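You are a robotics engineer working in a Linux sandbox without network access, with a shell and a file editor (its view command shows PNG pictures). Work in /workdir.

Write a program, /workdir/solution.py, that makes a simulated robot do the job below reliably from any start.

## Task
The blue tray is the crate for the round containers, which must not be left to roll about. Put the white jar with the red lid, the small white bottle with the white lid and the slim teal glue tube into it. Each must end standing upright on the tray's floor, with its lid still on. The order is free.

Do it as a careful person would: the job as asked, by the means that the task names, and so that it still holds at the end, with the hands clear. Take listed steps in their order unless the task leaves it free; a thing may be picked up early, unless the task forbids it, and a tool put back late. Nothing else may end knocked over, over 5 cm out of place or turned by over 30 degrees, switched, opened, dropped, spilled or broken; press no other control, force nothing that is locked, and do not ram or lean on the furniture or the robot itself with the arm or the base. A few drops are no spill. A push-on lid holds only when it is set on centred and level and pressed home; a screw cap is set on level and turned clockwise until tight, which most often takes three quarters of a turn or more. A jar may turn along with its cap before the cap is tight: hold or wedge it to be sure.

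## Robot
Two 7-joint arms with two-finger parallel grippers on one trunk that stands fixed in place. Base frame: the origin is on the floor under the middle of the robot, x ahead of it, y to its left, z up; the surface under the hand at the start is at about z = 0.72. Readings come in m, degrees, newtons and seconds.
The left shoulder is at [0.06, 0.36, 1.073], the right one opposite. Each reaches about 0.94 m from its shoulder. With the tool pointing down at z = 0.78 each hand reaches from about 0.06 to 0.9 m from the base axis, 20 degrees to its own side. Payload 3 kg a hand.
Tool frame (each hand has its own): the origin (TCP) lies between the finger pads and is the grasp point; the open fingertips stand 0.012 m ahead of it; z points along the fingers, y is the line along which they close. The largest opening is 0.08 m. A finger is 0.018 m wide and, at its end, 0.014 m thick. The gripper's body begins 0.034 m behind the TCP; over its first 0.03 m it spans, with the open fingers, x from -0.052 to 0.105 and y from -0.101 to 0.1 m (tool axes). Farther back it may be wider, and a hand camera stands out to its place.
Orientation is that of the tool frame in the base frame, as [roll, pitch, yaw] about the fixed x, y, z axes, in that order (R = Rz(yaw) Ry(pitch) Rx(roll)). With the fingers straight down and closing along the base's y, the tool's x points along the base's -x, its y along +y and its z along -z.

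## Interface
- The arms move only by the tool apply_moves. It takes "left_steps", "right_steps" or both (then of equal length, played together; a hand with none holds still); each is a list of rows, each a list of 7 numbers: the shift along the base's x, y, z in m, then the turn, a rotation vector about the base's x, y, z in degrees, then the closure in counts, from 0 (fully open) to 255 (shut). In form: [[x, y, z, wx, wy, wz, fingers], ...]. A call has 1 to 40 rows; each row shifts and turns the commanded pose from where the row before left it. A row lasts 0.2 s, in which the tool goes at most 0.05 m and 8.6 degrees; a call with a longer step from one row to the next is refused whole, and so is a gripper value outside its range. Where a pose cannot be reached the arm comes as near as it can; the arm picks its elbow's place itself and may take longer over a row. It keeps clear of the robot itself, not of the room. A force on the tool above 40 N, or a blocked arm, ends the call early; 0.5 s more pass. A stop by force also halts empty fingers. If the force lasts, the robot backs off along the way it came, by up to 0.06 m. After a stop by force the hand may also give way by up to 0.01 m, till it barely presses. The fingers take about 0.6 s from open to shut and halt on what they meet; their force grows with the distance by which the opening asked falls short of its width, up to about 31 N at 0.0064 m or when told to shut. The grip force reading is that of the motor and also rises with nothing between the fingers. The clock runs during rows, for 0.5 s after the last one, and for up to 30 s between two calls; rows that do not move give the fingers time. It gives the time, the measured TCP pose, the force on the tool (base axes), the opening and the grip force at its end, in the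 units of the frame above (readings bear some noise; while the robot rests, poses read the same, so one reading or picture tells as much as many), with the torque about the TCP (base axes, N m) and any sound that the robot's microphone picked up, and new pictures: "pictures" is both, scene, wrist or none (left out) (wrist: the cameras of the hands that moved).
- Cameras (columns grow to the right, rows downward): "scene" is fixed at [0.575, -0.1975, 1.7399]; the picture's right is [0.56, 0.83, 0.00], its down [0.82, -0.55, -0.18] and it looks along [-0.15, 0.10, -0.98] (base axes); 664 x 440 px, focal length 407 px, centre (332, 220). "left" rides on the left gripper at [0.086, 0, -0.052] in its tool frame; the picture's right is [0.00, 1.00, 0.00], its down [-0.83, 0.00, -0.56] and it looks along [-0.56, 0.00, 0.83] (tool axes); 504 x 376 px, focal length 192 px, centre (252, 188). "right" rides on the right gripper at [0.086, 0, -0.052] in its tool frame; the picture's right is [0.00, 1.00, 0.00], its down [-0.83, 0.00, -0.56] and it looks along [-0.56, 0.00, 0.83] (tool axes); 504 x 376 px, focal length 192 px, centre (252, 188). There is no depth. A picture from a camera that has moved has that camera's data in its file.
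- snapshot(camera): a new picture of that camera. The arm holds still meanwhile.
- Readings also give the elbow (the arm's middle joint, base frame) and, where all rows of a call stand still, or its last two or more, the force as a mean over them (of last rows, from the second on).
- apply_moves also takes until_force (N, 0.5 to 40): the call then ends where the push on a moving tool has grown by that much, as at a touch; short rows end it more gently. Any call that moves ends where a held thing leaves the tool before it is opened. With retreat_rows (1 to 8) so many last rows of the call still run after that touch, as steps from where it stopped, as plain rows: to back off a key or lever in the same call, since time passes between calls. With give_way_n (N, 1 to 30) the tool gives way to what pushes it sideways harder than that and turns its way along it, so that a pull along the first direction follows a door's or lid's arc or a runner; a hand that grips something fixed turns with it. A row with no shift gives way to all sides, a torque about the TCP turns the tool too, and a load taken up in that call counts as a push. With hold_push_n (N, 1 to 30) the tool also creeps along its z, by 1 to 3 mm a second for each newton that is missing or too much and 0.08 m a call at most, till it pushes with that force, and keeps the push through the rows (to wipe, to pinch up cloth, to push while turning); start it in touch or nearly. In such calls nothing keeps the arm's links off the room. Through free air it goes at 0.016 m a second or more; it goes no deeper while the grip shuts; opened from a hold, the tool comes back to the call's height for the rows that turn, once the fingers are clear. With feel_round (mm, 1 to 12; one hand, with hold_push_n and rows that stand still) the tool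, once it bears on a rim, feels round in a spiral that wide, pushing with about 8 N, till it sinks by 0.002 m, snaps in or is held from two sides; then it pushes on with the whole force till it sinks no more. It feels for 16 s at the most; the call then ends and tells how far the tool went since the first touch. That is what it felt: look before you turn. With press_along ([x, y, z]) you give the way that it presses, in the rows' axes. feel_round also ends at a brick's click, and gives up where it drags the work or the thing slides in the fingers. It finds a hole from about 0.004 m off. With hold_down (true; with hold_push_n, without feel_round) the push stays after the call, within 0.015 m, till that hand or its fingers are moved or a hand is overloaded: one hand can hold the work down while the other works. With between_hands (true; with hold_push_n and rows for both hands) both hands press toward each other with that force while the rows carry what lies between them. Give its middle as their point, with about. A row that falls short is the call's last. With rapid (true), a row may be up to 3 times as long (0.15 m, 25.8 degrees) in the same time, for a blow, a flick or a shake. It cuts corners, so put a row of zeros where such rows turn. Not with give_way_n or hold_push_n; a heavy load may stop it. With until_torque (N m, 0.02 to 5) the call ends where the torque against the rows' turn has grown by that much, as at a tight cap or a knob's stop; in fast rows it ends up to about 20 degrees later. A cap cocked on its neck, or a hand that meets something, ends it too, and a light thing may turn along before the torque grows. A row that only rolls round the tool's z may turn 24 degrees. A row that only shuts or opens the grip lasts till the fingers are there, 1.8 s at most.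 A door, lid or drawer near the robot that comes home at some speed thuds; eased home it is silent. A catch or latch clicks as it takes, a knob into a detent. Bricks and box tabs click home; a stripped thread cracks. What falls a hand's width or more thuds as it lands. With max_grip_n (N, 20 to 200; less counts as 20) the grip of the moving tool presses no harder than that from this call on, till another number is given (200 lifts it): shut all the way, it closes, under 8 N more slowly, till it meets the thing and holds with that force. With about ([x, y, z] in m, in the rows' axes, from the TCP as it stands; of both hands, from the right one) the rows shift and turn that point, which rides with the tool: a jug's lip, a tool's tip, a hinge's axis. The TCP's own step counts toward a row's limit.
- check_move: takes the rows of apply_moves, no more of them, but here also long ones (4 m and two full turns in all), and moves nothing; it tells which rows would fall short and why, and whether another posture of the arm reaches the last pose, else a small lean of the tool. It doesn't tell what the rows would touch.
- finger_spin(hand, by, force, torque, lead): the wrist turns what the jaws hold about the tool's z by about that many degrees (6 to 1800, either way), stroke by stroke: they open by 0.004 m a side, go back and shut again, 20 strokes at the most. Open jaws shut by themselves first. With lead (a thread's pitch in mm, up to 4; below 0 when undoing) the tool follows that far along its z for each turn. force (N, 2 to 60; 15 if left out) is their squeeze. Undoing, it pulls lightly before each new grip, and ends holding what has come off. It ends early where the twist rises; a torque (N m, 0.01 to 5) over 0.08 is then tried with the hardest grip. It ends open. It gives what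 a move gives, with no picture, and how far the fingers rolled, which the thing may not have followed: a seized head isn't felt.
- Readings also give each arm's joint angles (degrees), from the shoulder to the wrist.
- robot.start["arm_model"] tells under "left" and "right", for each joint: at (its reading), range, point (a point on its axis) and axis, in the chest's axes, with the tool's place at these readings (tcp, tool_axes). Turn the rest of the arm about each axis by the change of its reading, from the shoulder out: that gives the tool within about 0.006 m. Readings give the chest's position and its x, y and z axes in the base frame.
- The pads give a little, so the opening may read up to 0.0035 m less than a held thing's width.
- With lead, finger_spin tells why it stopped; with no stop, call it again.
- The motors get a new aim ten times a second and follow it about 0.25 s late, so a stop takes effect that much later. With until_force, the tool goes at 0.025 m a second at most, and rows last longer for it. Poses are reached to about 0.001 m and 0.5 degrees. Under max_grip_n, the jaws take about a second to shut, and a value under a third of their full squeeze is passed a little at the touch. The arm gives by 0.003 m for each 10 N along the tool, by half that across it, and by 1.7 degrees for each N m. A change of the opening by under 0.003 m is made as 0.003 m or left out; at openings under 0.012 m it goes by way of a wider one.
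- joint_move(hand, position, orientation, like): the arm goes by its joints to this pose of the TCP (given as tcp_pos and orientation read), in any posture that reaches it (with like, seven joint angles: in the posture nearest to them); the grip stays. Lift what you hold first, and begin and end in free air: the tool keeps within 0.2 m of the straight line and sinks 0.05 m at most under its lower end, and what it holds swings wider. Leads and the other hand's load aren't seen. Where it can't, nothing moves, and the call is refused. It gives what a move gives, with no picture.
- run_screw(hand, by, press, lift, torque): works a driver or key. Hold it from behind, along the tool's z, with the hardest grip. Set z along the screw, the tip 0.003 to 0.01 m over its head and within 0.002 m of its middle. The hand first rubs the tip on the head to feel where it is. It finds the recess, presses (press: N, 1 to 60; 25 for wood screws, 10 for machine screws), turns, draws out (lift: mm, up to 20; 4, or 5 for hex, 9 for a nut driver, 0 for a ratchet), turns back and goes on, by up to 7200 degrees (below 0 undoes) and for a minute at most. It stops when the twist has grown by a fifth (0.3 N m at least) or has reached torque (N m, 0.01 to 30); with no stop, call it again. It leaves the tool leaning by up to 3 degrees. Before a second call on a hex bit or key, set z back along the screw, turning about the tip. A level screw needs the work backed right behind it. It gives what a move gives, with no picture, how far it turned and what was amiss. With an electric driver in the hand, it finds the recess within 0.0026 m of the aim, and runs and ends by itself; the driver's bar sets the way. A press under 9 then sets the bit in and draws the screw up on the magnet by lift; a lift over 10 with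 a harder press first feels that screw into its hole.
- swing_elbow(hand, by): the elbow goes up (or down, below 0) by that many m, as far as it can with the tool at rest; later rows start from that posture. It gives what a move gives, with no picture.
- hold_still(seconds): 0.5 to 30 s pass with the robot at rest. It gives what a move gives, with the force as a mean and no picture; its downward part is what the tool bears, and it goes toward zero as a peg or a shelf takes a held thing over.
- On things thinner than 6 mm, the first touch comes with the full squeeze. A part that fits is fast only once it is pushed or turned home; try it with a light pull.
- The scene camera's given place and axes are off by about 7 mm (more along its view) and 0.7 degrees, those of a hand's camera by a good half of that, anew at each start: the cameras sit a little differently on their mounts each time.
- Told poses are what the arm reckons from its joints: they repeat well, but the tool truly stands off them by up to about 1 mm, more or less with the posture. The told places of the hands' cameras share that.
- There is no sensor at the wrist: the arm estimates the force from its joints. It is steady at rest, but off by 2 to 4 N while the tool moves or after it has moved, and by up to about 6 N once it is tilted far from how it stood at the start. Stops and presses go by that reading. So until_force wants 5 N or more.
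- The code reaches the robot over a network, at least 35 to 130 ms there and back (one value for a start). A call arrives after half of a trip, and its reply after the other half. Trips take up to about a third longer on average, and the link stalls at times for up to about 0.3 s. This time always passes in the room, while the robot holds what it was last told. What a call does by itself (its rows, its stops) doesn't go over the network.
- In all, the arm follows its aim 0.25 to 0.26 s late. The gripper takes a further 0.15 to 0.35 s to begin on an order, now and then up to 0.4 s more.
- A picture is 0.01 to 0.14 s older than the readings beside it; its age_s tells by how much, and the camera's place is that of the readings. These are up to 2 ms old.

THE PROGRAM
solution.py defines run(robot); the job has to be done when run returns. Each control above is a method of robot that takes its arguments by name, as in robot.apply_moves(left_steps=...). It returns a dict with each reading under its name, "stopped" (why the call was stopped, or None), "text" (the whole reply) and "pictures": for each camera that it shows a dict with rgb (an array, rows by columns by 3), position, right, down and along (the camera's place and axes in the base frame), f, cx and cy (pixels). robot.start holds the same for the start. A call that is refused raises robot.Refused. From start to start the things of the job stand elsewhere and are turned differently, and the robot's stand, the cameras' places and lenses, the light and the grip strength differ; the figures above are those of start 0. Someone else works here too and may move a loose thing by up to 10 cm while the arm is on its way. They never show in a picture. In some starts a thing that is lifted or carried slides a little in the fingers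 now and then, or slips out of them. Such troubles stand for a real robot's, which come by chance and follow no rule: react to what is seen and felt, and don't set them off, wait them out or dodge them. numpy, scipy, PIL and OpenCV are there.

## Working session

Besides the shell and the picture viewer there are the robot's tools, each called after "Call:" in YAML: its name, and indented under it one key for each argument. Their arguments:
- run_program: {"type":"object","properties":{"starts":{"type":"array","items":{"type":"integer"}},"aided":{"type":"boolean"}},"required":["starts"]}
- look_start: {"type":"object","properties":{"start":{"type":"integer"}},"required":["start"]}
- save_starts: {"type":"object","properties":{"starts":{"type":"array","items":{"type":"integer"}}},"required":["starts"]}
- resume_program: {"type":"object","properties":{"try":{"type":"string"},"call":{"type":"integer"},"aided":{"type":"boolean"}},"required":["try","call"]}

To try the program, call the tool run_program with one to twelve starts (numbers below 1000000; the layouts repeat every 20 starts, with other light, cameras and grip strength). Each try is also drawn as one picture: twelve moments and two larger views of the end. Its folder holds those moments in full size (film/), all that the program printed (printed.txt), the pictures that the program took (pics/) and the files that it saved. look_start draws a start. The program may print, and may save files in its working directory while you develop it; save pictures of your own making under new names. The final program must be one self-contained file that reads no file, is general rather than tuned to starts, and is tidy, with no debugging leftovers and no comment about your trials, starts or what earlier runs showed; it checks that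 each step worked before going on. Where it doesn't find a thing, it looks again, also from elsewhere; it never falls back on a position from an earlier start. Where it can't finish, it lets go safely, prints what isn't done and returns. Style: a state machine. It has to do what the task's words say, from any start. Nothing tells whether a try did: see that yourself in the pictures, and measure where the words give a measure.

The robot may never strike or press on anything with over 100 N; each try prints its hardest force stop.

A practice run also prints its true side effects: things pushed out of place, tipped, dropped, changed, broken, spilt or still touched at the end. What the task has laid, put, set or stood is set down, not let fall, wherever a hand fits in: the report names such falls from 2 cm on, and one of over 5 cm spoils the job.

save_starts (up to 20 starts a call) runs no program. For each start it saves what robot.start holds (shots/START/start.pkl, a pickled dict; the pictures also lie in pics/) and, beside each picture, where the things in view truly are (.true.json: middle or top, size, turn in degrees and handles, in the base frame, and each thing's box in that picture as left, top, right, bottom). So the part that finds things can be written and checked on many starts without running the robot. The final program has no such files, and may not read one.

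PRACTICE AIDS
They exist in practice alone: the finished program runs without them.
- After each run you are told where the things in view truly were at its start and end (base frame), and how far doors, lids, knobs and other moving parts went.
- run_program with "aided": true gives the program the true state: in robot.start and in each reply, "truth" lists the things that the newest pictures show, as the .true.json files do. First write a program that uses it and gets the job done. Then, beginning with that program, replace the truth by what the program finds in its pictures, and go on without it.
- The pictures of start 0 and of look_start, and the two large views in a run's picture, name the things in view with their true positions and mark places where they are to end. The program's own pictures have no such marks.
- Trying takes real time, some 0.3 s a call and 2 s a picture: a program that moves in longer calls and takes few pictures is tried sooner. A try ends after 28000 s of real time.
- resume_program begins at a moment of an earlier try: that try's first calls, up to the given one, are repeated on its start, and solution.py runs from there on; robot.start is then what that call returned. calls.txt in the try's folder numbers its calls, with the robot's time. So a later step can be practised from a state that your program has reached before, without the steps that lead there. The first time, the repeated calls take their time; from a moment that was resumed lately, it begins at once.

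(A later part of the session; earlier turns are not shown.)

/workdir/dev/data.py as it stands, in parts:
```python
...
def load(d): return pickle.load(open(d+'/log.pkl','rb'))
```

Call:
run_program:
  starts: [130,10,4,9,13,17,0,2]
  aided: true

```text
start 130: the program ran to its end; ended at 323 s after 199 calls; force stops 0; side effects: none; picture: runs/031_start130/film.png
truly, at the start (base frame, m): bead pot middle [0.431, 0.137, 0.754], turned -90.0 degrees; sorting tray top [0.596, -0.153, 0.724], turned -172.0 degrees; pill bottle middle [0.431, -0.013, 0.745], turned -90.0 degrees; glue stick middle [0.39, -0.148, 0.768], turned -37.0 degrees; bead pot lid middle [0.431, 0.137, 0.785], turned -90.0 degrees; clip box middle [0.605, 0.228, 0.733], turned -10.0 degrees; kitchen scale tare button middle [0.614, 0.03, 0.739], slid to -0.0 (shut 0.0, open 0.002); pill bottle lid middle [0.431, -0.013, 0.767], turned -90.0 degrees; long toy block middle [0.63, 0.31, 0.735], turned -65.0 degrees; kitchen scale middle [0.7, 0.085, 0.729], turned -90.0 degrees; sorting tray middle [0.596, -0.153, 0.74], turned -172.0 degrees; checker board middle [0.775, 0.3, 0.725], turned -86.0 degrees; camera console plug middle [0.943, -0.185, 0.786], turned -90.0 degrees; CLR button middle [0.922, 0.13, 0.771], slid to -0.0 (shut 0.0, open 0.002); CAL button middle [0.922, 0.18, 0.771], slid to -0.0 (shut 0.0, open 0.002); SCAN button middle [0.922, 0.23, 0.771], slid to -0.0 (shut 0.0, open 0.002)
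truly, at the end (base frame, m): bead pot middle [0.633, -0.18, 0.758], turned -97.0 degrees; sorting tray top [0.596, -0.153, 0.724], turned -172.0 degrees; pill bottle middle [0.58, -0.087, 0.749], turned -123.0 degrees; glue stick middle [0.554, -0.209, 0.772], turned 87.0 degrees; bead pot lid middle [0.633, -0.18, 0.789], turned -97.0 degrees; pill bottle lid middle [0.58, -0.087, 0.771], turned -123.0 degrees; sorting tray middle [0.596, -0.153, 0.74], turned -172.0 degrees
truly, parts that move: kitchen scale tare button slides from 0 (shut) to 2 (open) mm: -0 at the start, -0 to -0 on the way, -0 at the end; CLR button slides from 0 (shut) to 2 (open) mm: -0 at the start, -0 to -0 on the way, -0 at the end; CAL button slides from 0 (shut) to 2 (open) mm: -0 at the start, -0 to -0 on the way, -0 at the end; SCAN button slides from 0 (shut) to 2 (open) mm: -0 at the start, -0 to -0 on the way, -0 at the end; console power switch turns from -22 (shut) to 22 (open) degrees: -22 at the start, -22 to -22 on the way, -22 at the end
carry was interrupted: the glue tube has left the fingers
Done: all three containers stand in the tray.

start 10: the program ran to its end; ended at 327 s after 198 calls; force stops 0; side effects: none; picture: runs/031_start10/film.png
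truly, at the start (base frame, m): bead pot middle [0.431, 0.137, 0.754], turned -90.0 degrees; sorting tray top [0.596, -0.153, 0.724], turned -172.0 degrees; pill bottle middle [0.431, -0.013, 0.745], turned -90.0 degrees; glue stick middle [0.39, -0.148, 0.768], turned -37.0 degrees; clip box middle [0.605, 0.228, 0.733], turned -10.0 degrees; bead pot lid middle [0.431, 0.137, 0.785], turned -90.0 degrees; long toy block middle [0.63, 0.31, 0.735], turned -65.0 degrees; kitchen scale middle [0.7, 0.085, 0.729], turned -90.0 degrees; kitchen scale tare button middle [0.614, 0.03, 0.739], slid to -0.0 (shut 0.0, open 0.002); checker board middle [0.775, 0.3, 0.725], turned -86.0 degrees; pill bottle lid middle [0.431, -0.013, 0.767], turned -90.0 degrees; sorting tray middle [0.596, -0.153, 0.74], turned -172.0 degrees; SCAN button middle [0.922, 0.23, 0.771], slid to -0.0 (shut 0.0, open 0.002); CAL button middle [0.922, 0.18, 0.771], slid to -0.0 (shut 0.0, open 0.002); CLR button middle [0.922, 0.13, 0.771], slid to -0.0 (shut 0.0, open 0.002); console power switch middle [0.931, 0.055, 0.792], turned to -22.0 degrees (shut -22.0, open 22.0)
truly, at the end (base frame, m): bead pot middle [0.629, -0.109, 0.758], turned -93.0 degrees; sorting tray top [0.596, -0.153, 0.724], turned -172.0 degrees; pill bottle middle [0.566, -0.199, 0.749], turned -59.0 degrees; glue stick middle [0.543, -0.107, 0.772], turned -43.0 degrees; pill bottle lid middle [0.566, -0.199, 0.771], turned -59.0 degrees; bead pot lid middle [0.629, -0.109, 0.789], turned -93.0 degrees; sorting tray middle [0.596, -0.153, 0.74], turned -172.0 degrees
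truly, parts that move: kitchen scale tare button slides from 0 (shut) to 2 (open) mm: -0 at the start, -0 to -0 on the way, -0 at the end; SCAN button slides from 0 (shut) to 2 (open) mm: -0 at the start, -0 to -0 on the way, -0 at the end; CAL button slides from 0 (shut) to 2 (open) mm: -0 at the start, -0 to -0 on the way, -0 at the end; CLR button slides from 0 (shut) to 2 (open) mm: -0 at the start, -0 to -0 on the way, -0 at the end; console power switch turns from -22 (shut) to 22 (open) degrees: -22 at the start, -22 to -22 on the way, -22 at the end
carry was interrupted: the bottle has left the fingers
Done: all three containers stand in the tray.

start 4: the program ran to its end; ended at 227 s after 127 calls; force stops 0; side effects: none; picture: runs/031_start4/film.png
truly, at the start (base frame, m): bead pot middle [0.431, 0.137, 0.754], turned -90.0 degrees; sorting tray top [0.591, -0.176, 0.724], turned 171.0 degrees; pill bottle middle [0.431, -0.013, 0.745], turned -90.0 degrees; glue stick middle [0.405, 0.033, 0.768], turned -85.0 degrees; bead pot lid middle [0.431, 0.137, 0.785], turned -90.0 degrees; kitchen scale tare button middle [0.614, 0.03, 0.739], slid to -0.0 (shut 0.0, open 0.002); clip box middle [0.605, 0.228, 0.733], turned -10.0 degrees; kitchen scale middle [0.7, 0.085, 0.729], turned -90.0 degrees; sorting tray middle [0.591, -0.176, 0.74], turned 171.0 degrees; long toy block middle [0.63, 0.31, 0.735], turned -65.0 degrees; pill bottle lid middle [0.431, -0.013, 0.767], turned -90.0 degrees; checker board middle [0.775, 0.3, 0.725], turned -86.0 degrees; CLR button middle [0.922, 0.13, 0.771], slid to -0.0 (shut 0.0, open 0.002); CAL button middle [0.922, 0.18, 0.771], slid to -0.0 (shut 0.0, open 0.002); SCAN button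 middle [0.922, 0.23, 0.771], slid to -0.0 (shut 0.0, open 0.002)
truly, at the end (base frame, m): bead pot middle [0.583, -0.177, 0.758], turned -14.0 degrees; sorting tray top [0.591, -0.176, 0.724], turned 171.0 degrees; pill bottle middle [0.575, -0.248, 0.749], turned 1.0 degrees; glue stick middle [0.553, -0.091, 0.772], turned -156.0 degrees; pill bottle lid middle [0.575, -0.248, 0.771], turned 1.0 degrees; bead pot lid middle [0.583, -0.177, 0.789], turned -14.0 degrees; sorting tray middle [0.591, -0.176, 0.74], turned 171.0 degrees
truly, parts that move: kitchen scale tare button slides from 0 (shut) to 2 (open) mm: -0 at the start, -0 to -0 on the way, -0 at the end; CLR button slides from 0 (shut) to 2 (open) mm: -0 at the start, -0 to -0 on the way, -0 at the end; CAL button slides from 0 (shut) to 2 (open) mm: -0 at the start, -0 to -0 on the way, -0 at the end; SCAN button slides from 0 (shut) to 2 (open) mm: -0 at the start, -0 to -0 on the way, -0 at the end; console power switch turns from -22 (shut) to 22 (open) degrees: -22 at the start, -22 to -22 on the way, -22 at the end
carry was interrupted: the jar has left the fingers
Done: all three containers stand in the tray.

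start 9: the program ran to its end; ended at 276 s after 163 calls; force stops 0; side effects: none; picture: runs/031_start9/film.png
truly, at the start (base frame, m): bead pot middle [0.431, 0.137, 0.754], turned -90.0 degrees; sorting tray top [0.592, -0.169, 0.724], turned 95.0 degrees; pill bottle middle [0.431, -0.013, 0.745], turned -90.0 degrees; glue stick middle [0.417, -0.066, 0.768], turned 66.0 degrees; clip box middle [0.605, 0.228, 0.733], turned -10.0 degrees; bead pot lid middle [0.431, 0.137, 0.785], turned -90.0 degrees; long toy block middle [0.63, 0.31, 0.735], turned -65.0 degrees; sorting tray middle [0.592, -0.169, 0.74], turned 95.0 degrees; kitchen scale middle [0.7, 0.085, 0.729], turned -90.0 degrees; kitchen scale tare button middle [0.614, 0.03, 0.739], slid to -0.0 (shut 0.0, open 0.002); pill bottle lid middle [0.431, -0.013, 0.767], turned -90.0 degrees; checker board middle [0.775, 0.3, 0.725], turned -86.0 degrees; CAL button middle [0.922, 0.18, 0.771], slid to -0.0 (shut 0.0, open 0.002); SCAN button middle [0.922, 0.23, 0.771], slid to -0.0 (shut 0.0, open 0.002); CLR button middle [0.922, 0.13, 0.771], slid to -0.0 (shut 0.0, open 0.002)
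truly, at the end (base frame, m): bead pot middle [0.648, -0.159, 0.758], turned -93.0 degrees; sorting tray top [0.592, -0.169, 0.724], turned 95.0 degrees; pill bottle middle [0.522, -0.181, 0.749], turned -41.0 degrees; glue stick middle [0.592, -0.118, 0.772], turned 102.0 degrees; pill bottle lid middle [0.522, -0.181, 0.771], turned -41.0 degrees; bead pot lid middle [0.648, -0.159, 0.789], turned -93.0 degrees; sorting tray middle [0.592, -0.169, 0.74], turned 95.0 degrees
truly, parts that move: kitchen scale tare button slides from 0 (shut) to 2 (open) mm: -0 at the start, -0 to -0 on the way, -0 at the end; CAL button slides from 0 (shut) to 2 (open) mm: -0 at the start, -0 to -0 on the way, -0 at the end; SCAN button slides from 0 (shut) to 2 (open) mm: -0 at the start, -0 to -0 on the way, -0 at the end; CLR button slides from 0 (shut) to 2 (open) mm: -0 at the start, -0 to -0 on the way, -0 at the end; console power switch turns from -22 (shut) to 22 (open) degrees: -22 at the start, -22 to -22 on the way, -22 at the end
carry was interrupted: the bottle has left the fingers
Done: all three containers stand in the tray.

start 13: the program ran to its end; ended at 314 s after 192 calls; force stops 0; side effects: none; picture: runs/031_start13/film.png
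truly, at the start (base frame, m): bead pot middle [0.431, 0.187, 0.754], turned -90.0 degrees; sorting tray top [0.616, -0.116, 0.724], turned -177.0 degrees; pill bottle middle [0.431, 0.037, 0.745], turned -90.0 degrees; glue stick middle [0.321, 0.039, 0.768], turned 62.0 degrees; bead pot lid middle [0.431, 0.187, 0.785], turned -90.0 degrees; pill bottle lid middle [0.431, 0.037, 0.767], turned -90.0 degrees; clip box middle [0.605, 0.278, 0.733], turned -10.0 degrees; kitchen scale tare button middle [0.614, 0.08, 0.739], slid to -0.0 (shut 0.0, open 0.002); sorting tray middle [0.616, -0.116, 0.74], turned -177.0 degrees; long toy block middle [0.63, 0.36, 0.735], turned -65.0 degrees; kitchen scale middle [0.7, 0.135, 0.729], turned -90.0 degrees
truly, at the end (base frame, m): bead pot middle [0.643, -0.08, 0.758], turned -87.0 degrees; sorting tray top [0.616, -0.116, 0.724], turned -177.0 degrees; pill bottle middle [0.581, -0.162, 0.749], turned -29.0 degrees; glue stick middle [0.564, -0.063, 0.772], turned 179.0 degrees; pill bottle lid middle [0.581, -0.162, 0.771], turned -29.0 degrees; bead pot lid middle [0.643, -0.08, 0.789], turned -87.0 degrees; sorting tray middle [0.616, -0.116, 0.74], turned -177.0 degrees
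truly, parts that move: kitchen scale tare button slides from 0 (shut) to 2 (open) mm: -0 at the start, -0 to -0 on the way, -0 at the end; console power switch turns from -22 (shut) to 22 (open) degrees: -22 at the start, -22 to -22 on the way, -22 at the end; CLR button slides from 0 (shut) to 2 (open) mm: -0 at the start, -0 to -0 on the way, -0 at the end; CAL button slides from 0 (shut) to 2 (open) mm: -0 at the start, -0 to -0 on the way, -0 at the end; SCAN button slides from 0 (shut) to 2 (open) mm: -0 at the start, -0 to -0 on the way, -0 at the end
carry was interrupted: the glue tube has left the fingers
Done: all three containers stand in the tray.

start 17: the program ran to its end; ended at 285 s after 160 calls; force stops 0; side effects: none; picture: runs/031_start17/film.png
truly, at the start (base frame, m): bead pot middle [0.381, 0.137, 0.754], turned -90.0 degrees; sorting tray top [0.605, -0.189, 0.724], turned 176.0 degrees; pill bottle middle [0.381, -0.013, 0.745], turned -90.0 degrees; glue stick middle [0.451, -0.183, 0.768], turned 25.0 degrees; clip box middle [0.555, 0.228, 0.733], turned -10.0 degrees; kitchen scale middle [0.65, 0.085, 0.729], turned -90.0 degrees; sorting tray middle [0.605, -0.189, 0.74], turned 176.0 degrees; long toy block middle [0.58, 0.31, 0.735], turned -65.0 degrees; kitchen scale tare button middle [0.564, 0.03, 0.739], slid to -0.0 (shut 0.0, open 0.002); bead pot lid middle [0.381, 0.137, 0.785], turned -90.0 degrees; checker board middle [0.725, 0.3, 0.725], turned -86.0 degrees; CAL button middle [0.872, 0.18, 0.771], slid to -0.0 (shut 0.0, open 0.002); CLR button middle [0.872, 0.13, 0.771], slid to -0.0 (shut 0.0, open 0.002); SCAN button middle [0.872, 0.23, 0.771], slid to -0.0 (shut 0.0, open 0.002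); pill bottle lid middle [0.381, -0.013, 0.767], turned -90.0 degrees; console power switch middle [0.881, 0.055, 0.792], turned to -22.0 degrees (shut -22.0, open 22.0)
truly, at the end (base frame, m): bead pot middle [0.581, -0.232, 0.758], turned -44.0 degrees; sorting tray top [0.605, -0.189, 0.724], turned 176.0 degrees; pill bottle middle [0.632, -0.162, 0.749], turned -148.0 degrees; glue stick middle [0.564, -0.118, 0.772], turned -94.0 degrees; bead pot lid middle [0.581, -0.232, 0.789], turned -44.0 degrees; pill bottle lid middle [0.632, -0.162, 0.771], turned -148.0 degrees; sorting tray middle [0.605, -0.189, 0.74], turned 176.0 degrees
truly, parts that move: kitchen scale tare button slides from 0 (shut) to 2 (open) mm: -0 at the start, -0 to -0 on the way, -0 at the end; CAL button slides from 0 (shut) to 2 (open) mm: -0 at the start, -0 to -0 on the way, -0 at the end; CLR button slides from 0 (shut) to 2 (open) mm: -0 at the start, -0 to -0 on the way, -0 at the end; SCAN button slides from 0 (shut) to 2 (open) mm: -0 at the start, -0 to -0 on the way, -0 at the end; console power switch turns from -22 (shut) to 22 (open) degrees: -22 at the start, -22 to -22 on the way, -22 at the end
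carry was interrupted: the glue tube has left the fingers
Done: all three containers stand in the tray.

start 0: the program ran to its end; ended at 702 s after 420 calls; force stops 0; side effects: none; picture: runs/031_start0/film.png
truly, at the start (base frame, m): bead pot middle [0.431, 0.087, 0.754], turned -90.0 degrees; sorting tray top [0.621, -0.219, 0.724], turned -68.0 degrees; pill bottle middle [0.431, -0.063, 0.745], turned -90.0 degrees; glue stick middle [0.302, -0.222, 0.768], turned 74.0 degrees; bead pot lid middle [0.431, 0.087, 0.785], turned -90.0 degrees; clip box middle [0.605, 0.178, 0.733], turned -10.0 degrees; kitchen scale tare button middle [0.614, -0.02, 0.739], slid to -0.0 (shut 0.0, open 0.002); kitchen scale middle [0.7, 0.035, 0.729], turned -90.0 degrees; pill bottle lid middle [0.431, -0.063, 0.767], turned -90.0 degrees; long toy block middle [0.63, 0.26, 0.735], turned -65.0 degrees; sorting tray middle [0.621, -0.219, 0.74], turned -68.0 degrees; checker board middle [0.775, 0.25, 0.725], turned -86.0 degrees; CLR button middle [0.922, 0.08, 0.771], slid to -0.0 (shut 0.0, open 0.002); CAL button middle [0.922, 0.13, 0.771], slid to -0.0 (shut 0.0, open 0.002); console power switch middle [0.931, 0.005, 0.792], turned to -22.0 degrees (shut -22.0, open 22.0); SCAN button middle [0.922, 0.18, 0.771], slid to -0.0 (shut 0.0, open 0.002)
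truly, at the end (base frame, m): bead pot middle [0.67, -0.199, 0.758], turned -106.0 degrees; sorting tray top [0.621, -0.219, 0.724], turned -68.0 degrees; pill bottle middle [0.555, -0.25, 0.749], turned -41.0 degrees; glue stick middle [0.302, -0.222, 0.768], turned 74.0 degrees; pill bottle lid middle [0.555, -0.25, 0.771], turned -41.0 degrees; bead pot lid middle [0.67, -0.199, 0.789], turned -106.0 degrees; sorting tray middle [0.621, -0.219, 0.74], turned -68.0 degrees
truly, parts that move: kitchen scale tare button slides from 0 (shut) to 2 (open) mm: -0 at the start, -0 to -0 on the way, -0 at the end; CLR button slides from 0 (shut) to 2 (open) mm: -0 at the start, -0 to -0 on the way, -0 at the end; CAL button slides from 0 (shut) to 2 (open) mm: -0 at the start, -0 to -0 on the way, -0 at the end; console power switch turns from -22 (shut) to 22 (open) degrees: -22 at the start, -22 to -22 on the way, -22 at the end; SCAN button slides from 0 (shut) to 2 (open) mm: -0 at the start, -0 to -0 on the way, -0 at the end
carry was interrupted: the jar has left the fingers
approach was interrupted: the arm fell short
approach was interrupted: the arm fell short
grasp was interrupted: the grip is not as wide as the glue tube
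approach was interrupted: the arm fell short
grasp was interrupted: the grip is not as wide as the glue tube
approach was interrupted: the arm fell short
approach was interrupted: the arm fell short
grasp was interrupted: the grip is not as wide as the glue tube
approach was interrupted: the arm fell short
grasp was interrupted: the grip is not as wide as the glue tube
approach was interrupted: stopped in row 2 (right hand): the arm was blocked (arm near the robot's body); the commanded pose is now the measured one
approach was interrupted: the arm fell short
approach was interrupted: the arm fell short
approach was interrupted: the arm fell short
approach was interrupted: the arm fell short
approach was interrupted: the arm fell short
grasp was interrupted: the grip is not as wide as the glue tube
approach was interrupted: the arm fell short
approach was interrupted: the arm fell short
approach was interrupted: the arm fell short
Not done: the glue tube was not seen standing in the tray.

start 2: the program ran to its end; ended at 266 s after 160 calls; force stops 0; side effects: none; picture: runs/031_start2/film.png
truly, at the start (base frame, m): bead pot middle [0.481, 0.187, 0.754], turned -90.0 degrees; sorting tray top [0.67, -0.123, 0.724], turned -164.0 degrees; pill bottle middle [0.481, 0.037, 0.745], turned -90.0 degrees; glue stick middle [0.538, 0.068, 0.768], turned -43.0 degrees; bead pot lid middle [0.481, 0.187, 0.785], turned -90.0 degrees; clip box middle [0.655, 0.278, 0.733], turned -10.0 degrees; long toy block middle [0.68, 0.36, 0.735], turned -65.0 degrees; sorting tray middle [0.67, -0.123, 0.74], turned -164.0 degrees; kitchen scale tare button middle [0.664, 0.08, 0.739], slid to -0.0 (shut 0.0, open 0.002); kitchen scale middle [0.75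, 0.135, 0.729], turned -90.0 degrees; pill bottle lid middle [0.481, 0.037, 0.767], turned -90.0 degrees; checker board middle [0.825, 0.35, 0.725], turned -86.0 degrees
truly, at the end (base frame, m): bead pot middle [0.694, -0.089, 0.758], turned -43.0 degrees; sorting tray top [0.67, -0.123, 0.724], turned -164.0 degrees; pill bottle middle [0.64, -0.179, 0.749], turned -19.0 degrees; glue stick middle [0.61, -0.081, 0.772], turned -101.0 degrees; pill bottle lid middle [0.64, -0.179, 0.771], turned -19.0 degrees; bead pot lid middle [0.694, -0.089, 0.789], turned -43.0 degrees
truly, parts that move: kitchen scale tare button slides from 0 (shut) to 2 (open) mm: -0 at the start, -0 to -0 on the way, -0 at the end; CLR button slides from 0 (shut) to 2 (open) mm: -0 at the start, -0 to -0 on the way, -0 at the end; CAL button slides from 0 (shut) to 2 (open) mm: -0 at the start, -0 to -0 on the way, -0 at the end; console power switch turns from -22 (shut) to 22 (open) degrees: -22 at the start, -22 to -22 on the way, -22 at the end
carry was interrupted: the glue tube has left the fingers
Done: all three containers stand in the tray.
```

```bash
cd /workdir && n=$(grep -n '!!' runs/031_start0/out.txt | sed -n 3p | cut -d: -f1); sed -n "$((n-75)),$((n+110))p" runs/031_start0/out.txt | grep -v truth | cut -c1-220
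```

```text
      spots ['glue tube', 'bottle'] 0.357 0.0212 [ 0.608 -0.167  0.724] -30
      spots ['bottle', 'glue tube'] 0.251 0.0211 [ 0.556 -0.25   0.724] 12
APPROACH BOTTLE
     apply 5 t 133.7 [0.4318, -0.0627, 0.9102] [-179.9, 0.3, 148.7] gap 0.0802 F [0.3, -0.3, -0.3]  
    #26 apply 1 t 134.5 [0.4313, -0.0625, 0.9103] [-179.9, 0.3, 148.7] gap 0.0802 F [0.3, -0.4, -0.9]  
      contain bottle 0.74 (array([ 0.432 , -0.0629,  0.72  ]), array([0., 0., 1.]))
     apply 3 t 135.9 [0.4319, -0.0637, 0.811] [179.9, -0.3, 148.8] gap 0.0802 F [-0.9, -0.8, -0.5]  
    #27 apply 1 t 136.7 [0.4319, -0.0634, 0.8112] [179.8, -0.2, 148.7] gap 0.0802 F [-1.2, -1.0, 0.0]  
      contain jar 0.32 (array([ 0.4128, -0.0511,  0.791 ]), array([-0., -0., -1.]))
      contain glue tube 0.02 (array([ 0.5099, -0.0575,  0.72  ]), array([0., 0., 1.]))
      contain bottle 0.74 (array([ 0.4318, -0.0628,  0.72  ]), array([0., 0., 1.]))
GRASP BOTTLE
     apply 2 t 138.8 [0.432, -0.0634, 0.8111] [179.8, -0.2, 148.7] gap 0.0802 F [-1.0, -1.0, -0.1]  
     apply 1 t 139.7 [0.432, -0.0622, 0.81] [-179.8, 0.1, 148.6] gap 0.0802 F [0.2, -1.9, -1.2]  
     apply 13 t 142.9 [0.4316, -0.0623, 0.7468] [-179.9, 0.1, 148.7] gap 0.0802 F [0.4, 0.0, 0.0]  
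    #28 apply 1 t 143.7 [0.4315, -0.0625, 0.7468] [-179.9, 0.1, 148.7] gap 0.0802 F [0.5, 0.1, 0.0]  
     apply 2 t 145.7 [0.4316, -0.0625, 0.7468] [-179.8, 0.1, 148.7] gap 0.0361 F [0.5, -0.1, 0.2]  
LIFT BOTTLE
     apply 4 t 147.1 [0.4314, -0.0627, 0.8222] [179.9, 0.1, 148.6] gap 0.0361 F [0.0, 1.1, -1.2]  
    #29 apply 1 t 147.9 [0.4314, -0.0626, 0.8221] [179.9, 0.1, 148.6] gap 0.0361 F [-0.4, 1.0, -1.3]  
      slide bottle 0.66 -0.001
CARRY BOTTLE
     apply 8 t 150.3 [0.5555, -0.2494, 0.8223] [-179.9, -0.2, -168.6] gap 0.0357 F [0.5, -0.4, -0.2]  
    #30 apply 1 t 151.1 [0.5556, -0.2496, 0.8223] [-180.0, -0.3, -168.0] gap 0.0357 F [0.6, -1.3, 0.5]  
      slide bottle 0.83 0.002
      spotcheck True 0.95 0.95 [1. 1.] 1.0 1523
SET_DOWN BOTTLE
     apply 1 t 152.0 [0.5556, -0.2494, 0.8222] [179.9, 0.2, -168.1] gap 0.0357 F [1.0, -1.1, -0.5]  
     apply 13 t 155.2 [0.5557, -0.2506, 0.761] [-180.0, 0.2, -168.1] gap 0.0357 F [0.3, 1.1, -1.4]  
     apply 22 t 157.1 [0.5552, -0.2503, 0.751] [-180.0, 0.2, -168.1] gap 0.0357 F [1.2, -0.5, 0.2] stopped in row 7 (right hand): the force on the tool changed by as much as was asked; the commanded pose now l 
RELEASE BOTTLE
     apply 2 t 158.6 [0.5552, -0.2503, 0.751] [-180.0, 0.2, -168.1] gap 0.0505 F [1.1, -0.4, -0.1]  
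     apply 5 t 160.2 [0.5551, -0.2493, 0.7963] [-180.0, 0.2, -168.1] gap 0.0505 F [-2.7, 0.1, -1.8]  
     apply 4 t 161.6 [0.5556, -0.2502, 0.8897] [-180.0, 0.2, -168.1] gap 0.0505 F [1.1, -0.3, -1.4]  
     apply 2 t 163.0 [0.5555, -0.2499, 0.8898] [-180.0, 0.2, -168.1] gap 0.0798 F [0.9, -0.2, -1.6]  
SURVEY BOTTLE
     apply 3 t 164.2 [0.5553, -0.2487, 0.96] [-180.0, 0.2, -168.0] gap 0.0798 F [0.1, -0.7, -2.2]  
     apply 3 t 165.4 [0.5798, -0.1707, 0.9594] [-179.6, -0.4, 179.6] gap 0.0798 F [2.0, -2.7, -0.6]  
    #31 apply 1 t 166.2 [0.5796, -0.1702, 0.9594] [-179.8, -0.4, 179.9] gap 0.0798 F [2.3, -1.0, -0.5]  
     apply 3 t 167.4 [0.5797, -0.2696, 0.9598] [179.7, -0.1, 179.9] gap 0.0798 F [-0.7, 0.7, -1.6]  
    #32 apply 1 t 168.2 [0.5797, -0.2698, 0.9598] [179.8, -0.1, 179.9] gap 0.0798 F [-0.3, 0.4, -1.7]  
      contain jar 0.84 (array([ 0.6701, -0.1983,  0.724 ]), array([0., 0., 1.]))
      contain glue tube 0.13 (array([ 0.7442, -0.3416,  0.72  ]), array([0., 0., 1.]))
      contain bottle 0.79 (array([ 0.5547, -0.2501,  0.724 ]), array([0., 0., 1.]))
      tray 0.97 (array([ 0.6203, -0.2196]), 112.2)
     apply 6 t 172.9 [0.3802, -0.1603, 1.0312] [-179.9, 0.2, -179.9] gap 0.0798 F [0.9, 0.2, -1.4]  
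    #33 apply 1 t 173.7 [0.3801, -0.1602, 1.0305] [180.0, 0.3, -180.0] gap 0.0798 F [0.5, -0.3, -1.9]  
      contain jar 0.39 (array([ 0.674 , -0.1994,  0.724 ]), array([0., 0., 1.]))
      contain glue tube 0.36 (array([ 0.3009, -0.2234,  0.72  ]), array([0., 0., 1.]))
      contain bottle 0.51 (array([0.5917, 0.0892, 0.7385]), array([0.99, 0.14, 0.  ]))
      tray 0.94 (array([ 0.6207, -0.2196]), 112.4)
     apply 5 t 178.4 [0.3801, 0.0192, 1.0297] [-179.9, -0.2, 180.0] gap 0.0798 F [0.9, 0.0, -0.8]  
    #34 apply 1 t 179.9 [0.3806, 0.0198, 1.0297] [-179.9, -0.2, 180.0] gap 0.0798 F [0.6, -0.5, -0.9]  
      contain jar 0.38 (array([0.672 , 0.2852, 0.75  ]), array([-0.83, -0.55,  0.  ]))
      contain glue tube 0.74 (array([ 0.3004, -0.2241,  0.72  ]), array([0., 0., 1.]))
      contain bottle 0.47 (array([0.6132, 0.114 , 0.7385]), array([-0.21, -0.98, -0.  ]))
      tray 0.89 (array([ 0.6214, -0.2213]), 112.8)
PLAN BOTTLE
      spots ['glue tube'] 0.139 0.0219 [ 0.592 -0.196  0.724] 21
APPROACH GLUE TUBE
     apply 8 t 184.8 [0.299, -0.2237, 0.9105] [179.7, -0.1, 179.5] gap 0.0798 F [0.9, -0.1, -1.3]  
    #35 apply 1 t 185.6 [0.2995, -0.2238, 0.9105] [-180.0, 0.0, 179.5] gap 0.0798 F [0.6, -0.5, -1.4]  
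      contain glue tube 0.84 (array([ 0.3018, -0.2212,  0.72  ]), array([0., 0., 1.]))
     apply 2 t 186.8 [0.3, -0.2238, 0.9029] [179.9, 0.0, 179.5] gap 0.0798 F [-0.6, -0.9, -2.1]  
     apply 2 t 187.6 [0.2999, -0.2238, 0.9029] [179.9, 0.0, 179.5] gap 0.0798 F [-0.8, -1.0, -1.9]  
  !! the arm fell short
RECOVER GLUE TUBE
     apply 2 t 188.6 [0.2999, -0.2239, 0.9029] [-180.0, 0.0, 179.5] gap 0.0798 F [-0.6, -0.7, -1.9]  
SURVEY GLUE TUBE
     apply 3 t 189.8 [0.2998, -0.2242, 0.9603] [179.9, 0.1, 179.5] gap 0.0798 F [0.4, -1.1, -0.9]  
     apply 8 t 192.0 [0.5813, -0.1696, 0.9603] [179.9, 0.0, -179.9] gap 0.0798 F [1.0, 0.4, -1.3]  
    #36 apply 1 t 192.8 [0.5814, -0.1696, 0.9603] [179.9, 0.0, -179.9] gap 0.0798 F [0.9, 0.2, -1.8]  
     apply 3 t 194.0 [0.5797, -0.2699, 0.9598] [179.8, 0.1, -179.8] gap 0.0798 F [1.7, 0.3, 0.0]  
    #37 apply 1 t 194.8 [0.5796, -0.2697, 0.9594] [180.0, 0.0, -179.9] gap 0.0798 F [1.3, 0.1, -1.0]  
      contain jar 0.85 (array([ 0.67  , -0.1982,  0.724 ]), array([0., 0., 1.]))
      contain glue tube -1.0 None
      contain bottle 0.8 (array([ 0.5547, -0.2501,  0.724 ]), array([0., 0., 1.]))
      tray 0.97 (array([ 0.62  , -0.2196]), 112.3)
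     apply 6 t 198.9 [0.3794, -0.1595, 1.0304] [-179.9, 0.3, -179.9] gap 0.0798 F [1.7, 0.0, -1.2]  
    #38 apply 1 t 199.7 [0.3797, -0.1595, 1.0307] [179.9, 0.0, -179.9] gap 0.0798 F [1.2, 0.2, -1.1]  
      contain jar 0.39 (array([ 0.6736, -0.1994,  0.724 ]), array([0., 0., 1.]))
      contain glue tube 0.35 (array([ 0.3011, -0.2228,  0.72  ]), array([0., 0., 1.]))
      contain bottle 0.49 (array([0.6117, 0.1105, 0.7385]), array([-0.26, -0.97, -0.  ]))
      tray 0.94 (array([ 0.6204, -0.2193]), 112.6)
     apply 5 t 203.7 [0.3806, 0.0201, 1.0306] [-179.6, -0.1, 179.6] gap 0.0798 F [1.5, -1.9, -1.8]  
    #39 apply 1 t 204.5 [0.3804, 0.0202, 1.0306] [-179.8, 0.0, 179.6] gap 0.0798 F [1.0, -1.2, -2.4]  
      contain jar 0.38 (array([0.6744, 0.2802, 0.75  ]), array([-0.87, -0.49,  0.  ]))
      contain glue tube 0.73 (array([ 0.3006, -0.2236,  0.72  ]), array([0., 0., 1.]))
      contain bottle 0.5 (array([0.613 , 0.1145, 0.7385]), array([-0.2 , -0.98, -0.  ]))
      tray 0.9 (array([ 0.6215, -0.2211]), 112.7)
PLAN GLUE TUBE
      spots ['glue tube'] 0.139 0.0218 [ 0.592 -0.196  0.724] 22
APPROACH GLUE TUBE
     apply 8 t 209.1 [0.2995, -0.2245, 0.9091] [179.8, 0.1, 179.8] gap 0.0798 F [-0.1, 0.0, -1.8]  
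    #40 apply 1 t 209.9 [0.3, -0.2243, 0.9093] [180.0, 0.1, 179.7] gap 0.0798 F [-0.5, -0.6, -2.0]  
      contain glue tube 0.83 (array([ 0.3017, -0.2213,  0.72  ]), array([0., 0., 1.]))
     apply 2 t 211.0 [0.3004, -0.2246, 0.8992] [180.0, 0.1, 179.7] gap 0.0798 F [0.0, -0.6, -1.6]  
     apply 2 t 211.8 [0.3003, -0.2246, 0.8992] [180.0, 0.1, 179.7] gap 0.0798 F [-0.1, -0.6, -1.5]  
  !! the arm fell short
RECOVER GLUE TUBE
     apply 2 t 212.9 [0.3003, -0.2246, 0.8992] [180.0, 0.1, 179.7] gap 0.0798 F [-0.3, -0.6, -1.7]  
SURVEY GLUE TUBE
     apply 3 t 214.1 [0.3007, -0.224, 0.9598] [180.0, 0.2, 179.7] gap 0.0798 F [-0.7, 0.3, -0.1]  
     apply 8 t 216.5 [0.5795, -0.1698, 0.9607] [180.0, -0.1, 179.8] gap 0.0798 F [0.8, -1.0, -0.2]  
    #41 apply 1 t 217.3 [0.5795, -0.1698, 0.9603] [180.0, -0.1, 179.8] gap 0.0798 F [1.3, -0.7, -0.8]  
     apply 3 t 218.6 [0.5799, -0.2693, 0.9594] [179.8, 0.1, 180.0] gap 0.0798 F [0.5, 0.5, 0.1]  
    #42 apply 1 t 219.4 [0.5799, -0.2694, 0.9593] [180.0, 0.0, 179.9] gap 0.0798 F [0.6, 0.1, -0.6]  
      contain jar 0.84 (array([ 0.6699, -0.1981,  0.724 ]), array([0., 0., 1.]))
      contain glue tube 0.09 (array([ 0.744 , -0.3672,  0.72  ]), array([0., 0., 1.]))
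      contain bottle 0.79 (array([ 0.5545, -0.2498,  0.724 ]), array([0., 0., 1.]))
      tray 0.97 (array([ 0.6199, -0.2194]), 112.4)
     apply 6 t 223.7 [0.3801, -0.1609, 1.0302] [180.0, 0.1, -179.9] gap 0.0798 F [1.0, -0.3, -1.8]  
    #43 apply 1 t 224.5 [0.3804, -0.1608, 1.0302] [179.9, 0.0, -179.7] gap 0.0798 F [1.4, -0.7, -1.5]  
      contain jar 0.39 (array([ 0.674 , -0.1999,  0.724 ]), array([0., 0., 1.]))
      contain glue tube 0.35 (array([ 0.301 , -0.2235,  0.72  ]), array([0., 0., 1.]))
      contain bottle 0.49 (array([0.5914, 0.0907, 0.7385]), array([1.  , 0.08, 0.  ]))
      tray 0.94 (array([ 0.6201, -0.2194]), 112.5)
     apply 5 t 228.5 [0.3799, 0.0205, 1.0306] [-179.8, -0.1, -179.8] gap 0.0798 F [1.2, -0.5, -0.4]  
    #44 apply 1 t 229.3 [0.3799, 0.0206, 1.0307] [-179.9, -0.1, -179.7] gap 0.0798 F [1.3, 0.7, -1.2]  
      contain jar 0.38 (array([0.6708, 0.2847, 0.75  ]), array([-0.83, -0.56,  0.  ]))
      contain glue tube 0.73 (array([ 0.3006, -0.224 ,  0.72  ]), array([0., 0., 1.]))
      contain bottle 0.48 (array([0.6134, 0.1145, 0.7385]), array([-0.2 , -0.98, -0.  ]))
      tray 0.9 (array([ 0.6216, -0.2215]), 112.8)
PLAN GLUE TUBE
      spots ['glue tube'] 0.139 0.0218 [ 0.593 -0.197  0.724] 21
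APPROACH GLUE TUBE
     apply 8 t 233.8 [0.3006, -0.2239, 0.91] [179.7, 0.1, 179.4] gap 0.0798 F [0.3, 1.4, 1.2]  
    #45 apply 1 t 234.6 [0.3006, -0.2238, 0.91] [179.8, 0.0, 179.3] gap 0.0798 F [0.5, 0.9, 1.1]  
      contain glue tube 0.84 (array([ 0.3017, -0.2213,  0.72  ]), array([0., 0., 1.]))
     apply 2 t 235.7 [0.3009, -0.2241, 0.8971] [179.8, 0.0, 179.3] gap 0.0798 F [0.4, 0.4, -1.3]  
     apply 2 t 236.5 [0.3008, -0.224, 0.8969] [179.8, 0.0, 179.3] gap 0.0798 F [0.3, 0.4, -0.9]  
    #46 apply 1 t 237.3 [0.3008, -0.224, 0.8969] [179.8, 0.0, 179.3] gap 0.0798 F [0.3, 0.3, -1.0]  
      contain jar 0.06 (array([ 0.2888, -0.349 ,  0.791 ]), array([-0., -0., -1.]))
      contain glue tube 0.84 (array([ 0.3016, -0.2215,  0.72  ]), array([0., 0., 1.]))
      contain bottle 0.26 (array([ 0.2515, -0.2374,  0.7385]), array([ 0.09, -1.  , -0.  ]))
GRASP GLUE TUBE
     apply 2 t 239.4 [0.3008, -0.224, 0.8969] [179.8, 0.0, 179.3] gap 0.0798 F [0.3, 0.4, -0.8]  
     apply 1 t 240.2 [0.302, -0.2222, 0.897] [-179.7, -0.2, 179.3] gap 0.0798 F [0.3, -0.8, -1.2]  
     apply 22 t 241.4 [0.302, -0.2219, 0.8884] [179.8, 0.0, 179.3] gap 0.0798 F [-0.4, 1.2, -0.8]  
    #47 apply 1 t 242.2 [0.302, -0.2219, 0.8885] [179.8, 0.0, 179.3] gap 0.0798 F [-0.4, 1.0, -0.8]  
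     apply 2 t 244.1 [0.302, -0.2219, 0.8885] [179.8, 0.0, 179.3] gap 0.0 F [-0.5, 1.0, -0.9]  
     apply 2 t 245.9 [0.302, -0.2219, 0.8885] [179.8, 0.0, 179.3] gap 0.0802 F [-0.5, 0.9, -0.7]  
  !! the grip is not as wide as the glue tube
RECOVER GLUE TUBE
     apply 2 t 246.9 [0.302, -0.2219, 0.8885] [179.8, 0.0, 179.3] gap 0.0802 F [-0.6, 0.8, -1.0]  
SURVEY GLUE TUBE
     apply 3 t 248.1 [0.3014, -0.2218, 0.9602] [-179.9, 0.2, 179.4] gap 0.0802 F [1.5, -2.1, -0.7]  
     apply 8 t 250.4 [0.5798, -0.1692, 0.9603] [179.9, -0.3, 179.9] gap 0.0802 F [0.6, -1.0, -0.9]  
    #48 apply 1 t 251.2 [0.5797, -0.1693, 0.9603] [179.9, -0.2, 179.9] gap 0.0802 F [0.1, -1.1, -1.1]  
     apply 3 t 252.4 [0.58, -0.2693, 0.9595] [-179.8, 0.0, -179.9] gap 0.0802 F [0.2, -0.6, -2.5]  
    #49 apply 1 t 253.2 [0.58, -0.2689, 0.9596] [-179.7, 0.0, -179.9] gap 0.0802 F [0.4, -0.3, -2.2]  
      contain jar 0.84 (array([ 0.6697, -0.1984,  0.724 ]), array([0., 0., 1.]))
      contain glue tube 0.08 (array([ 0.7687, -0.3358,  0.72  ]), array([0., 0., 1.]))
      contain bottle 0.8 (array([ 0.5544, -0.25  ,  0.724 ]), array([0., 0., 1.]))
      tray 0.97 (array([ 0.62  , -0.2195]), 112.3)
     apply 6 t 257.3 [0.3804, -0.1611, 1.0296] [-180.0, 0.5, -180.0] gap 0.0802 F [1.4, -1.6, -1.8]  
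    #50 apply 1 t 258.1 [0.3805, -0.161, 1.0298] [179.9, 0.2, -179.9] gap 0.0802 F [0.7, -1.8, -1.4]  
      contain jar 0.39 (array([ 0.6738, -0.199 ,  0.724 ]), array([0., 0., 1.]))
      contain glue tube 0.35 (array([ 0.3008, -0.223 ,  0.72  ]), array([0., 0., 1.]))
      contain bottle 0.48 (array([0.6118, 0.1108, 0.7385]), array([-0.29, -0.96,  0.  ]))
      tray 0.94 (array([ 0.6201, -0.2196]), 112.4)
```

```bash
cd /workdir && python - <<'EOF'
import pickle,numpy as np
L=pickle.load(open('runs/031_start0/log.pkl','rb'))
for i,(s,r,t) in enumerate(L[:52]):
    print(i,s[:16].ljust(16),r['right_tcp_pos'],r['right_orientation'],r['right_joint angles'],r['right_elbow'])
print(L[46][1]['text'][:900])
import json
S=pickle.load(open('shots/200/start.pkl','rb')); print([ (j['at'],j['range']) for j in S['arm_model']['right']['joints']] if 'joints' in S['arm_model']['right'] else S['arm_model']['right'])
EOF
grep -n -i 'short\|blocked' runs/031_start0/calls.txt | head
```

```text
0 prepare          [0.4397, 0.0795, 1.0008] [-179.8, -29.8, 179.8] [22.7, 24.2, 23.2, 97.3, 11.7, 81.9, 42.1] [0.231, -0.253, 1.3301]
1 prepare          [0.4402, -0.0396, 0.9997] [179.9, -30.3, -179.9] [14.8, 11.3, 20.1, 114.2, 13.3, 80.7, 30.1] [0.1861, -0.298, 1.3681]
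2 prepare          [0.38, -0.1602, 1.0302] [-179.8, 0.2, -180.0] [13.8, -28.7, 18.1, 152.5, 10.1, 55.3, 23.9] [-0.0269, -0.355, 1.3881]
3 survey           [0.5834, -0.169, 0.96] [179.9, 0.0, -179.9] [5.8, 9.8, 14.5, 123.9, -3.3, 46.6, 22.2] [0.1899, -0.3259, 1.371]
4 survey           [0.5836, -0.2689, 0.9599] [179.9, 0.0, -179.9] [-0.3, 5.7, 10.2, 129.2, -1.3, 45.2, 10.7] [0.1721, -0.3459, 1.3789]
5 survey           [0.3799, -0.1599, 1.0299] [179.9, 0.0, -179.9] [12.3, -28.9, 19.4, 152.4, 11.3, 55.6, 22.9] [-0.0282, -0.351, 1.3869]
6 survey           [0.3799, 0.0204, 1.0305] [-179.8, -0.1, 180.0] [14.7, -7.0, 34.7, 131.6, 4.8, 54.5, 46.4] [0.0759, -0.307, 1.3949]
7 approach jar     [0.4301, 0.0878, 0.9097] [179.9, 0.2, 180.0] [19.4, 20.9, 31.8, 120.1, -16.2, 42.8, 61.5] [0.214, -0.26, 1.3431]
8 approach jar     [0.4306, 0.0873, 0.8286] [-179.9, 0.0, -179.6] [23.6, 30.5, 26.2, 119.6, -23.2, 34.9, 65.6] [0.2511, -0.2371, 1.3079]
9 grasp jar        [0.4295, 0.0873, 0.7642] [-179.9, 0.0, -179.6] [26.4, 38.9, 22.4, 117.3, -29.3, 29.3, 69.8] [0.2769, -0.2169, 1.2709]
10 lift jar         [0.429, 0.0868, 0.839] [-179.9, -0.4, -179.5] [22.1, 29.4, 28.0, 119.9, -22.6, 36.2, 65.1] [0.248, -0.242, 1.3129]
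11 lift jar         [0.4289, 0.0868, 0.8597] [180.0, -0.2, -179.4] [21.1, 26.8, 29.4, 120.3, -20.8, 38.0, 63.9] [0.238, -0.248, 1.323]
12 carry jar        [0.67, -0.1975, 0.8722] [180.0, 0.0, 179.9] [-6.5, 31.2, 22.8, 108.7, -17.0, 43.4, 25.9] [0.2911, -0.3538, 1.3041]
13 survey jar       [0.5804, -0.1699, 0.9593] [180.0, 0.0, 179.9] [-9.6, 10.5, 30.2, 124.5, -7.2, 46.6, 25.3] [0.1929, -0.3401, 1.3711]
14 survey jar       [0.5801, -0.269, 0.9601] [-180.0, 0.0, -179.6] [-16.0, 5.6, 26.0, 129.9, -3.5, 45.0, 12.0] [0.1711, -0.354, 1.3802]
15 survey jar       [0.3801, -0.1599, 1.0307] [-179.9, -0.2, 179.8] [-1.7, -32.1, 32.9, 151.7, 19.8, 58.0, 16.3] [-0.0481, -0.3119, 1.378]
16 survey jar       [0.3797, 0.0203, 1.0302] [179.8, 0.2, -179.9] [-3.8, -10.0, 52.5, 131.9, 9.7, 54.3, 42.6] [0.0591, -0.294, 1.3931]
17 approach jar     [0.4001, 0.079, 0.9098] [-179.8, 0.1, -168.0] [2.7, 22.4, 50.2, 124.8, -25.5, 43.5, 57.8] [0.2261, -0.2889, 1.3451]
18 approach jar     [0.3993, 0.0798, 0.8291] [-179.8, 0.1, -167.5] [10.9, 32.0, 40.2, 123.9, -35.9, 36.1, 64.3] [0.2671, -0.266, 1.308]
19 grasp jar        [0.3979, 0.0788, 0.7634] [179.9, -0.2, -167.9] [16.1, 40.2, 33.1, 121.4, -43.1, 30.7, 69.3] [0.2939, -0.2461, 1.2699]
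20 lift jar         [0.3978, 0.0791, 0.8518] [179.7, -0.1, -168.0] [7.7, 29.3, 43.7, 125.0, -33.1, 37.6, 62.8] [0.2569, -0.2759, 1.3189]
21 carry jar        [0.6668, -0.1993, 0.8513] [-179.6, 0.2, 178.9] [-16.1, 36.1, 33.0, 108.8, -28.6, 43.3, 34.2] [0.3051, -0.3842, 1.2882]
22 survey jar       [0.5803, -0.17, 0.9597] [179.9, -0.2, -179.9] [-23.4, 12.7, 44.4, 124.3, -11.9, 47.3, 28.3] [0.199, -0.3581, 1.3679]
23 survey jar       [0.5795, -0.2692, 0.9602] [-179.9, 0.3, 179.8] [-30.9, 6.5, 41.0, 130.2, -6.2, 44.8, 14.6] [0.1719, -0.3642, 1.38]
24 survey jar       [0.3803, -0.1603, 1.0295] [-179.9, -0.1, 179.9] [-12.0, -36.2, 42.4, 151.2, 27.2, 60.4, 10.2] [-0.0631, -0.2769, 1.3639]
25 survey jar       [0.3801, 0.0203, 1.0304] [179.8, -0.3, -179.8] [-22.8, -17.6, 69.8, 131.0, 20.2, 57.0, 34.6] [0.027, -0.2621, 1.383]
26 approach bottle  [0.4313, -0.0625, 0.9103] [-179.9, 0.3, 148.7] [-64.0, -13.9, 104.4, 141.0, 21.9, 37.5, 54.4] [0.0899, -0.239, 1.375]
27 approach bottle  [0.4319, -0.0634, 0.8112] [179.8, -0.2, 148.7] [-87.7, -28.6, 132.2, 138.4, 46.6, 29.7, 36.9] [0.113, -0.1581, 1.324]
28 grasp bottle     [0.4315, -0.0625, 0.7468] [-179.9, 0.1, 148.7] [-96.8, -37.7, 143.8, 134.0, 57.4, 25.2, 29.7] [0.1379, -0.122, 1.283]
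29 lift bottle      [0.4314, -0.0626, 0.8221] [179.9, 0.1, 148.6] [-85.9, -26.9, 130.0, 139.0, 43.6, 30.1, 39.4] [0.109, -0.165, 1.331]
30 carry bottle     [0.5556, -0.2496, 0.8223] [-180.0, -0.3, -168.0] [-120.3, -28.1, 136.5, 133.2, 38.2, 31.7, -26.1] [0.211, -0.215, 1.3238]
31 survey bottle    [0.5796, -0.1702, 0.9594] [-179.8, -0.4, 179.9] [-97.5, -20.7, 115.4, 123.4, 24.3, 50.4, 3.3] [0.153, -0.2261, 1.356]
32 survey bottle    [0.5797, -0.2698, 0.9598] [179.8, -0.1, 179.9] [-100.3, -15.3, 109.1, 129.3, 20.1, 47.4, -4.4] [0.1562, -0.2659, 1.3709]
33 survey bottle    [0.3801, -0.1602, 1.0305] [180.0, 0.3, -180.0] [-104.2, 36.6, 137.7, 151.4, -27.8, 60.3, 54.2] [0.0798, -0.5089, 1.363]
34 survey bottle    [0.3806, 0.0198, 1.0297] [-179.9, -0.2, 180.0] [-84.2, 8.1, 134.9, 131.6, -6.9, 54.6, 55.0] [0.117, -0.341, 1.394]
35 approach glue tu [0.2995, -0.2238, 0.9105] [-180.0, 0.0, 179.5] [-108.6, 47.4, 123.0, 173.7, -52.6, 51.0, 65.1] [0.0611, -0.5739, 1.32]
36 survey glue tube [0.5814, -0.1696, 0.9603] [179.9, 0.0, -179.9] [-50.9, 32.0, 75.6, 122.1, -38.3, 55.7, 46.1] [0.2389, -0.453, 1.33]
37 survey glue tube [0.5796, -0.2697, 0.9594] [180.0, 0.0, -179.9] [-68.8, 31.1, 81.9, 127.7, -38.8, 54.4, 36.8] [0.1989, -0.4921, 1.3379]
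38 survey glue tube [0.3797, -0.1595, 1.0307] [179.9, 0.0, -179.9] [-94.9, 42.3, 129.7, 150.4, -35.0, 64.4, 60.1] [0.1079, -0.5379, 1.342]
39 survey glue tube [0.3804, 0.0202, 1.0306] [-179.8, 0.0, 179.6] [-68.5, 11.7, 120.1, 131.3, -12.5, 55.4, 59.6] [0.1352, -0.356, 1.3908]
40 approach glue tu [0.3, -0.2243, 0.9093] [180.0, 0.1, 179.7] [-109.2, 46.5, 123.4, 173.8, -52.2, 50.1, 64.5] [0.0601, -0.57, 1.3229]
41 survey glue tube [0.5795, -0.1698, 0.9603] [180.0, -0.1, 179.8] [-50.9, 31.2, 75.3, 122.5, -37.5, 55.4, 46.0] [0.2372, -0.4509, 1.332]
42 survey glue tube [0.5799, -0.2694, 0.9593] [180.0, 0.0, 179.9] [-68.3, 29.7, 81.2, 127.8, -37.4, 53.7, 36.1] [0.1979, -0.4862, 1.341]
43 survey glue tube [0.3804, -0.1608, 1.0302] [179.9, 0.0, -179.7] [-95.4, 42.1, 129.8, 150.5, -34.8, 64.2, 59.4] [0.107, -0.5379, 1.343]
44 survey glue tube [0.3799, 0.0206, 1.0307] [-179.9, -0.1, -179.7] [-69.1, 11.5, 120.6, 131.4, -12.1, 55.3, 58.7] [0.1339, -0.3548, 1.3909]
45 approach glue tu [0.3006, -0.2238, 0.91] [179.8, 0.0, 179.3] [-109.6, 46.0, 124.1, 173.8, -51.3, 49.6, 64.3] [0.0591, -0.5669, 1.3259]
46 approach glue tu [0.3008, -0.224, 0.8969] [179.8, 0.0, 179.3] [-107.3, 44.1, 120.1, 173.8, -54.8, 47.3, 66.1] [0.0721, -0.5631, 1.329]
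47 grasp glue tube  [0.302, -0.2219, 0.8885] [179.8, 0.0, 179.3] [-106.7, 40.2, 119.3, 173.7, -54.7, 43.4, 66.0] [0.079, -0.5468, 1.3398]
48 survey glue tube [0.5797, -0.1693, 0.9603] [179.9, -0.2, 179.9] [-50.0, 29.4, 74.0, 122.6, -35.3, 54.3, 44.4] [0.2331, -0.4432, 1.3369]
49 survey glue tube [0.58, -0.2689, 0.9596] [-179.7, 0.0, -179.9] [-67.3, 27.1, 80.0, 128.0, -34.9, 52.6, 34.4] [0.1962, -0.4728, 1.3481]
50 survey glue tube [0.3805, -0.161, 1.0298] [179.9, 0.2, -179.9] [-97.3, 40.8, 131.4, 150.8, -33.5, 63.0, 58.5] [0.1, -0.5319, 1.3482]
51 survey glue tube [0.3797, 0.0212, 1.0303] [-179.9, 0.1, 180.0] [-73.6, 10.2, 124.9, 131.6, -10.5, 54.8, 57.9] [0.1282, -0.3498, 1.3921]
time: 237.3
left_tcp_pos: [0.3302, 0.5, 1.0805]
left_orientation: [180.0, 0.0, 179.9]
left_contact_force: [0.2, 0.3, 1.7]
left_mean force: [0.2, 0.26, 1.67]
left_moment: [0.15, -0.05, -0.03]
left_finger_gap: 0.0802
left_grip_force: 0.0
left_joint angles: [-3.9, -49.3, -20.7, 157.1, -16.5, 71.0, -12.3]
left_elbow: [-0.131, 0.3761, 1.338]
right_tcp_pos: [0.3008, -0.224, 0.8969]
right_orientation: [179.8, 0.0, 179.3]
right_contact_force: [0.3, 0.3, -1.0]
right_mean force: [0.26, 0.37, -0.91]
right_moment: [-0.05, -0.08, 0.07]
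right_finger_gap: 0.0798
right_grip_force: 0.1
right_joint angles: [-107.3, 44.1, 120.1, 173.8, -54.8, 47.3, 66.1]
right_elbow: [0.0721, -0.5631, 1.329]
right joints allow a turn about the tool's z of: [50.0, 0.0]
chest position: [-0.0001, 0.0001, 1.0729]
chest axes: [[1.0, 0.0, 0.0], [0.0, 1.0, 0.0], [0.0, 0.0, 1.0]]
{'at': [-1.81, -17.04, 0.42, 140.96, 0.16, 56.09, -1.45], 'range': [[-164.0, 164.0], [-99.0, 99.0], [-164.0, 164.0], [6.0, 174.0], [-164.0, 164.0], [-33.0, 179.0], [-209.0, 119.0]], 'point': [[0.06, -0.36, 0.0], [0.06, -0.36, 0.0], [-0.0325, -0.3571, 0.3021], [0.0463, -0.359, 0.3263], [0.4109, -0.3682, 0.1804], [0.4109, -0.3682, 0.1804], [0.4988, -0.3705, 0.0734]], 'axis': [[0.0, 0.0, 1.0], [0.0315, 0.9995, 0.0], [-0.2928, 0.0092, 0.9561], [0.0245, 0.9997, -0.0021], [0.8295, -0.0215, -0.5582], [0.026, 0.9997, 0.0001], [-0.0004, 0.0001, -1.0]], 'slides': [False, False, False, False, False, False, False], 'tcp': [0.4988, -0.3705, -0.0266], 'tool_axes': [[-1.0, 0.0007, 0.0004], [0.0007, 1.0, 0.0001], [-0.0004, 0.0001, -1.0]]}
```

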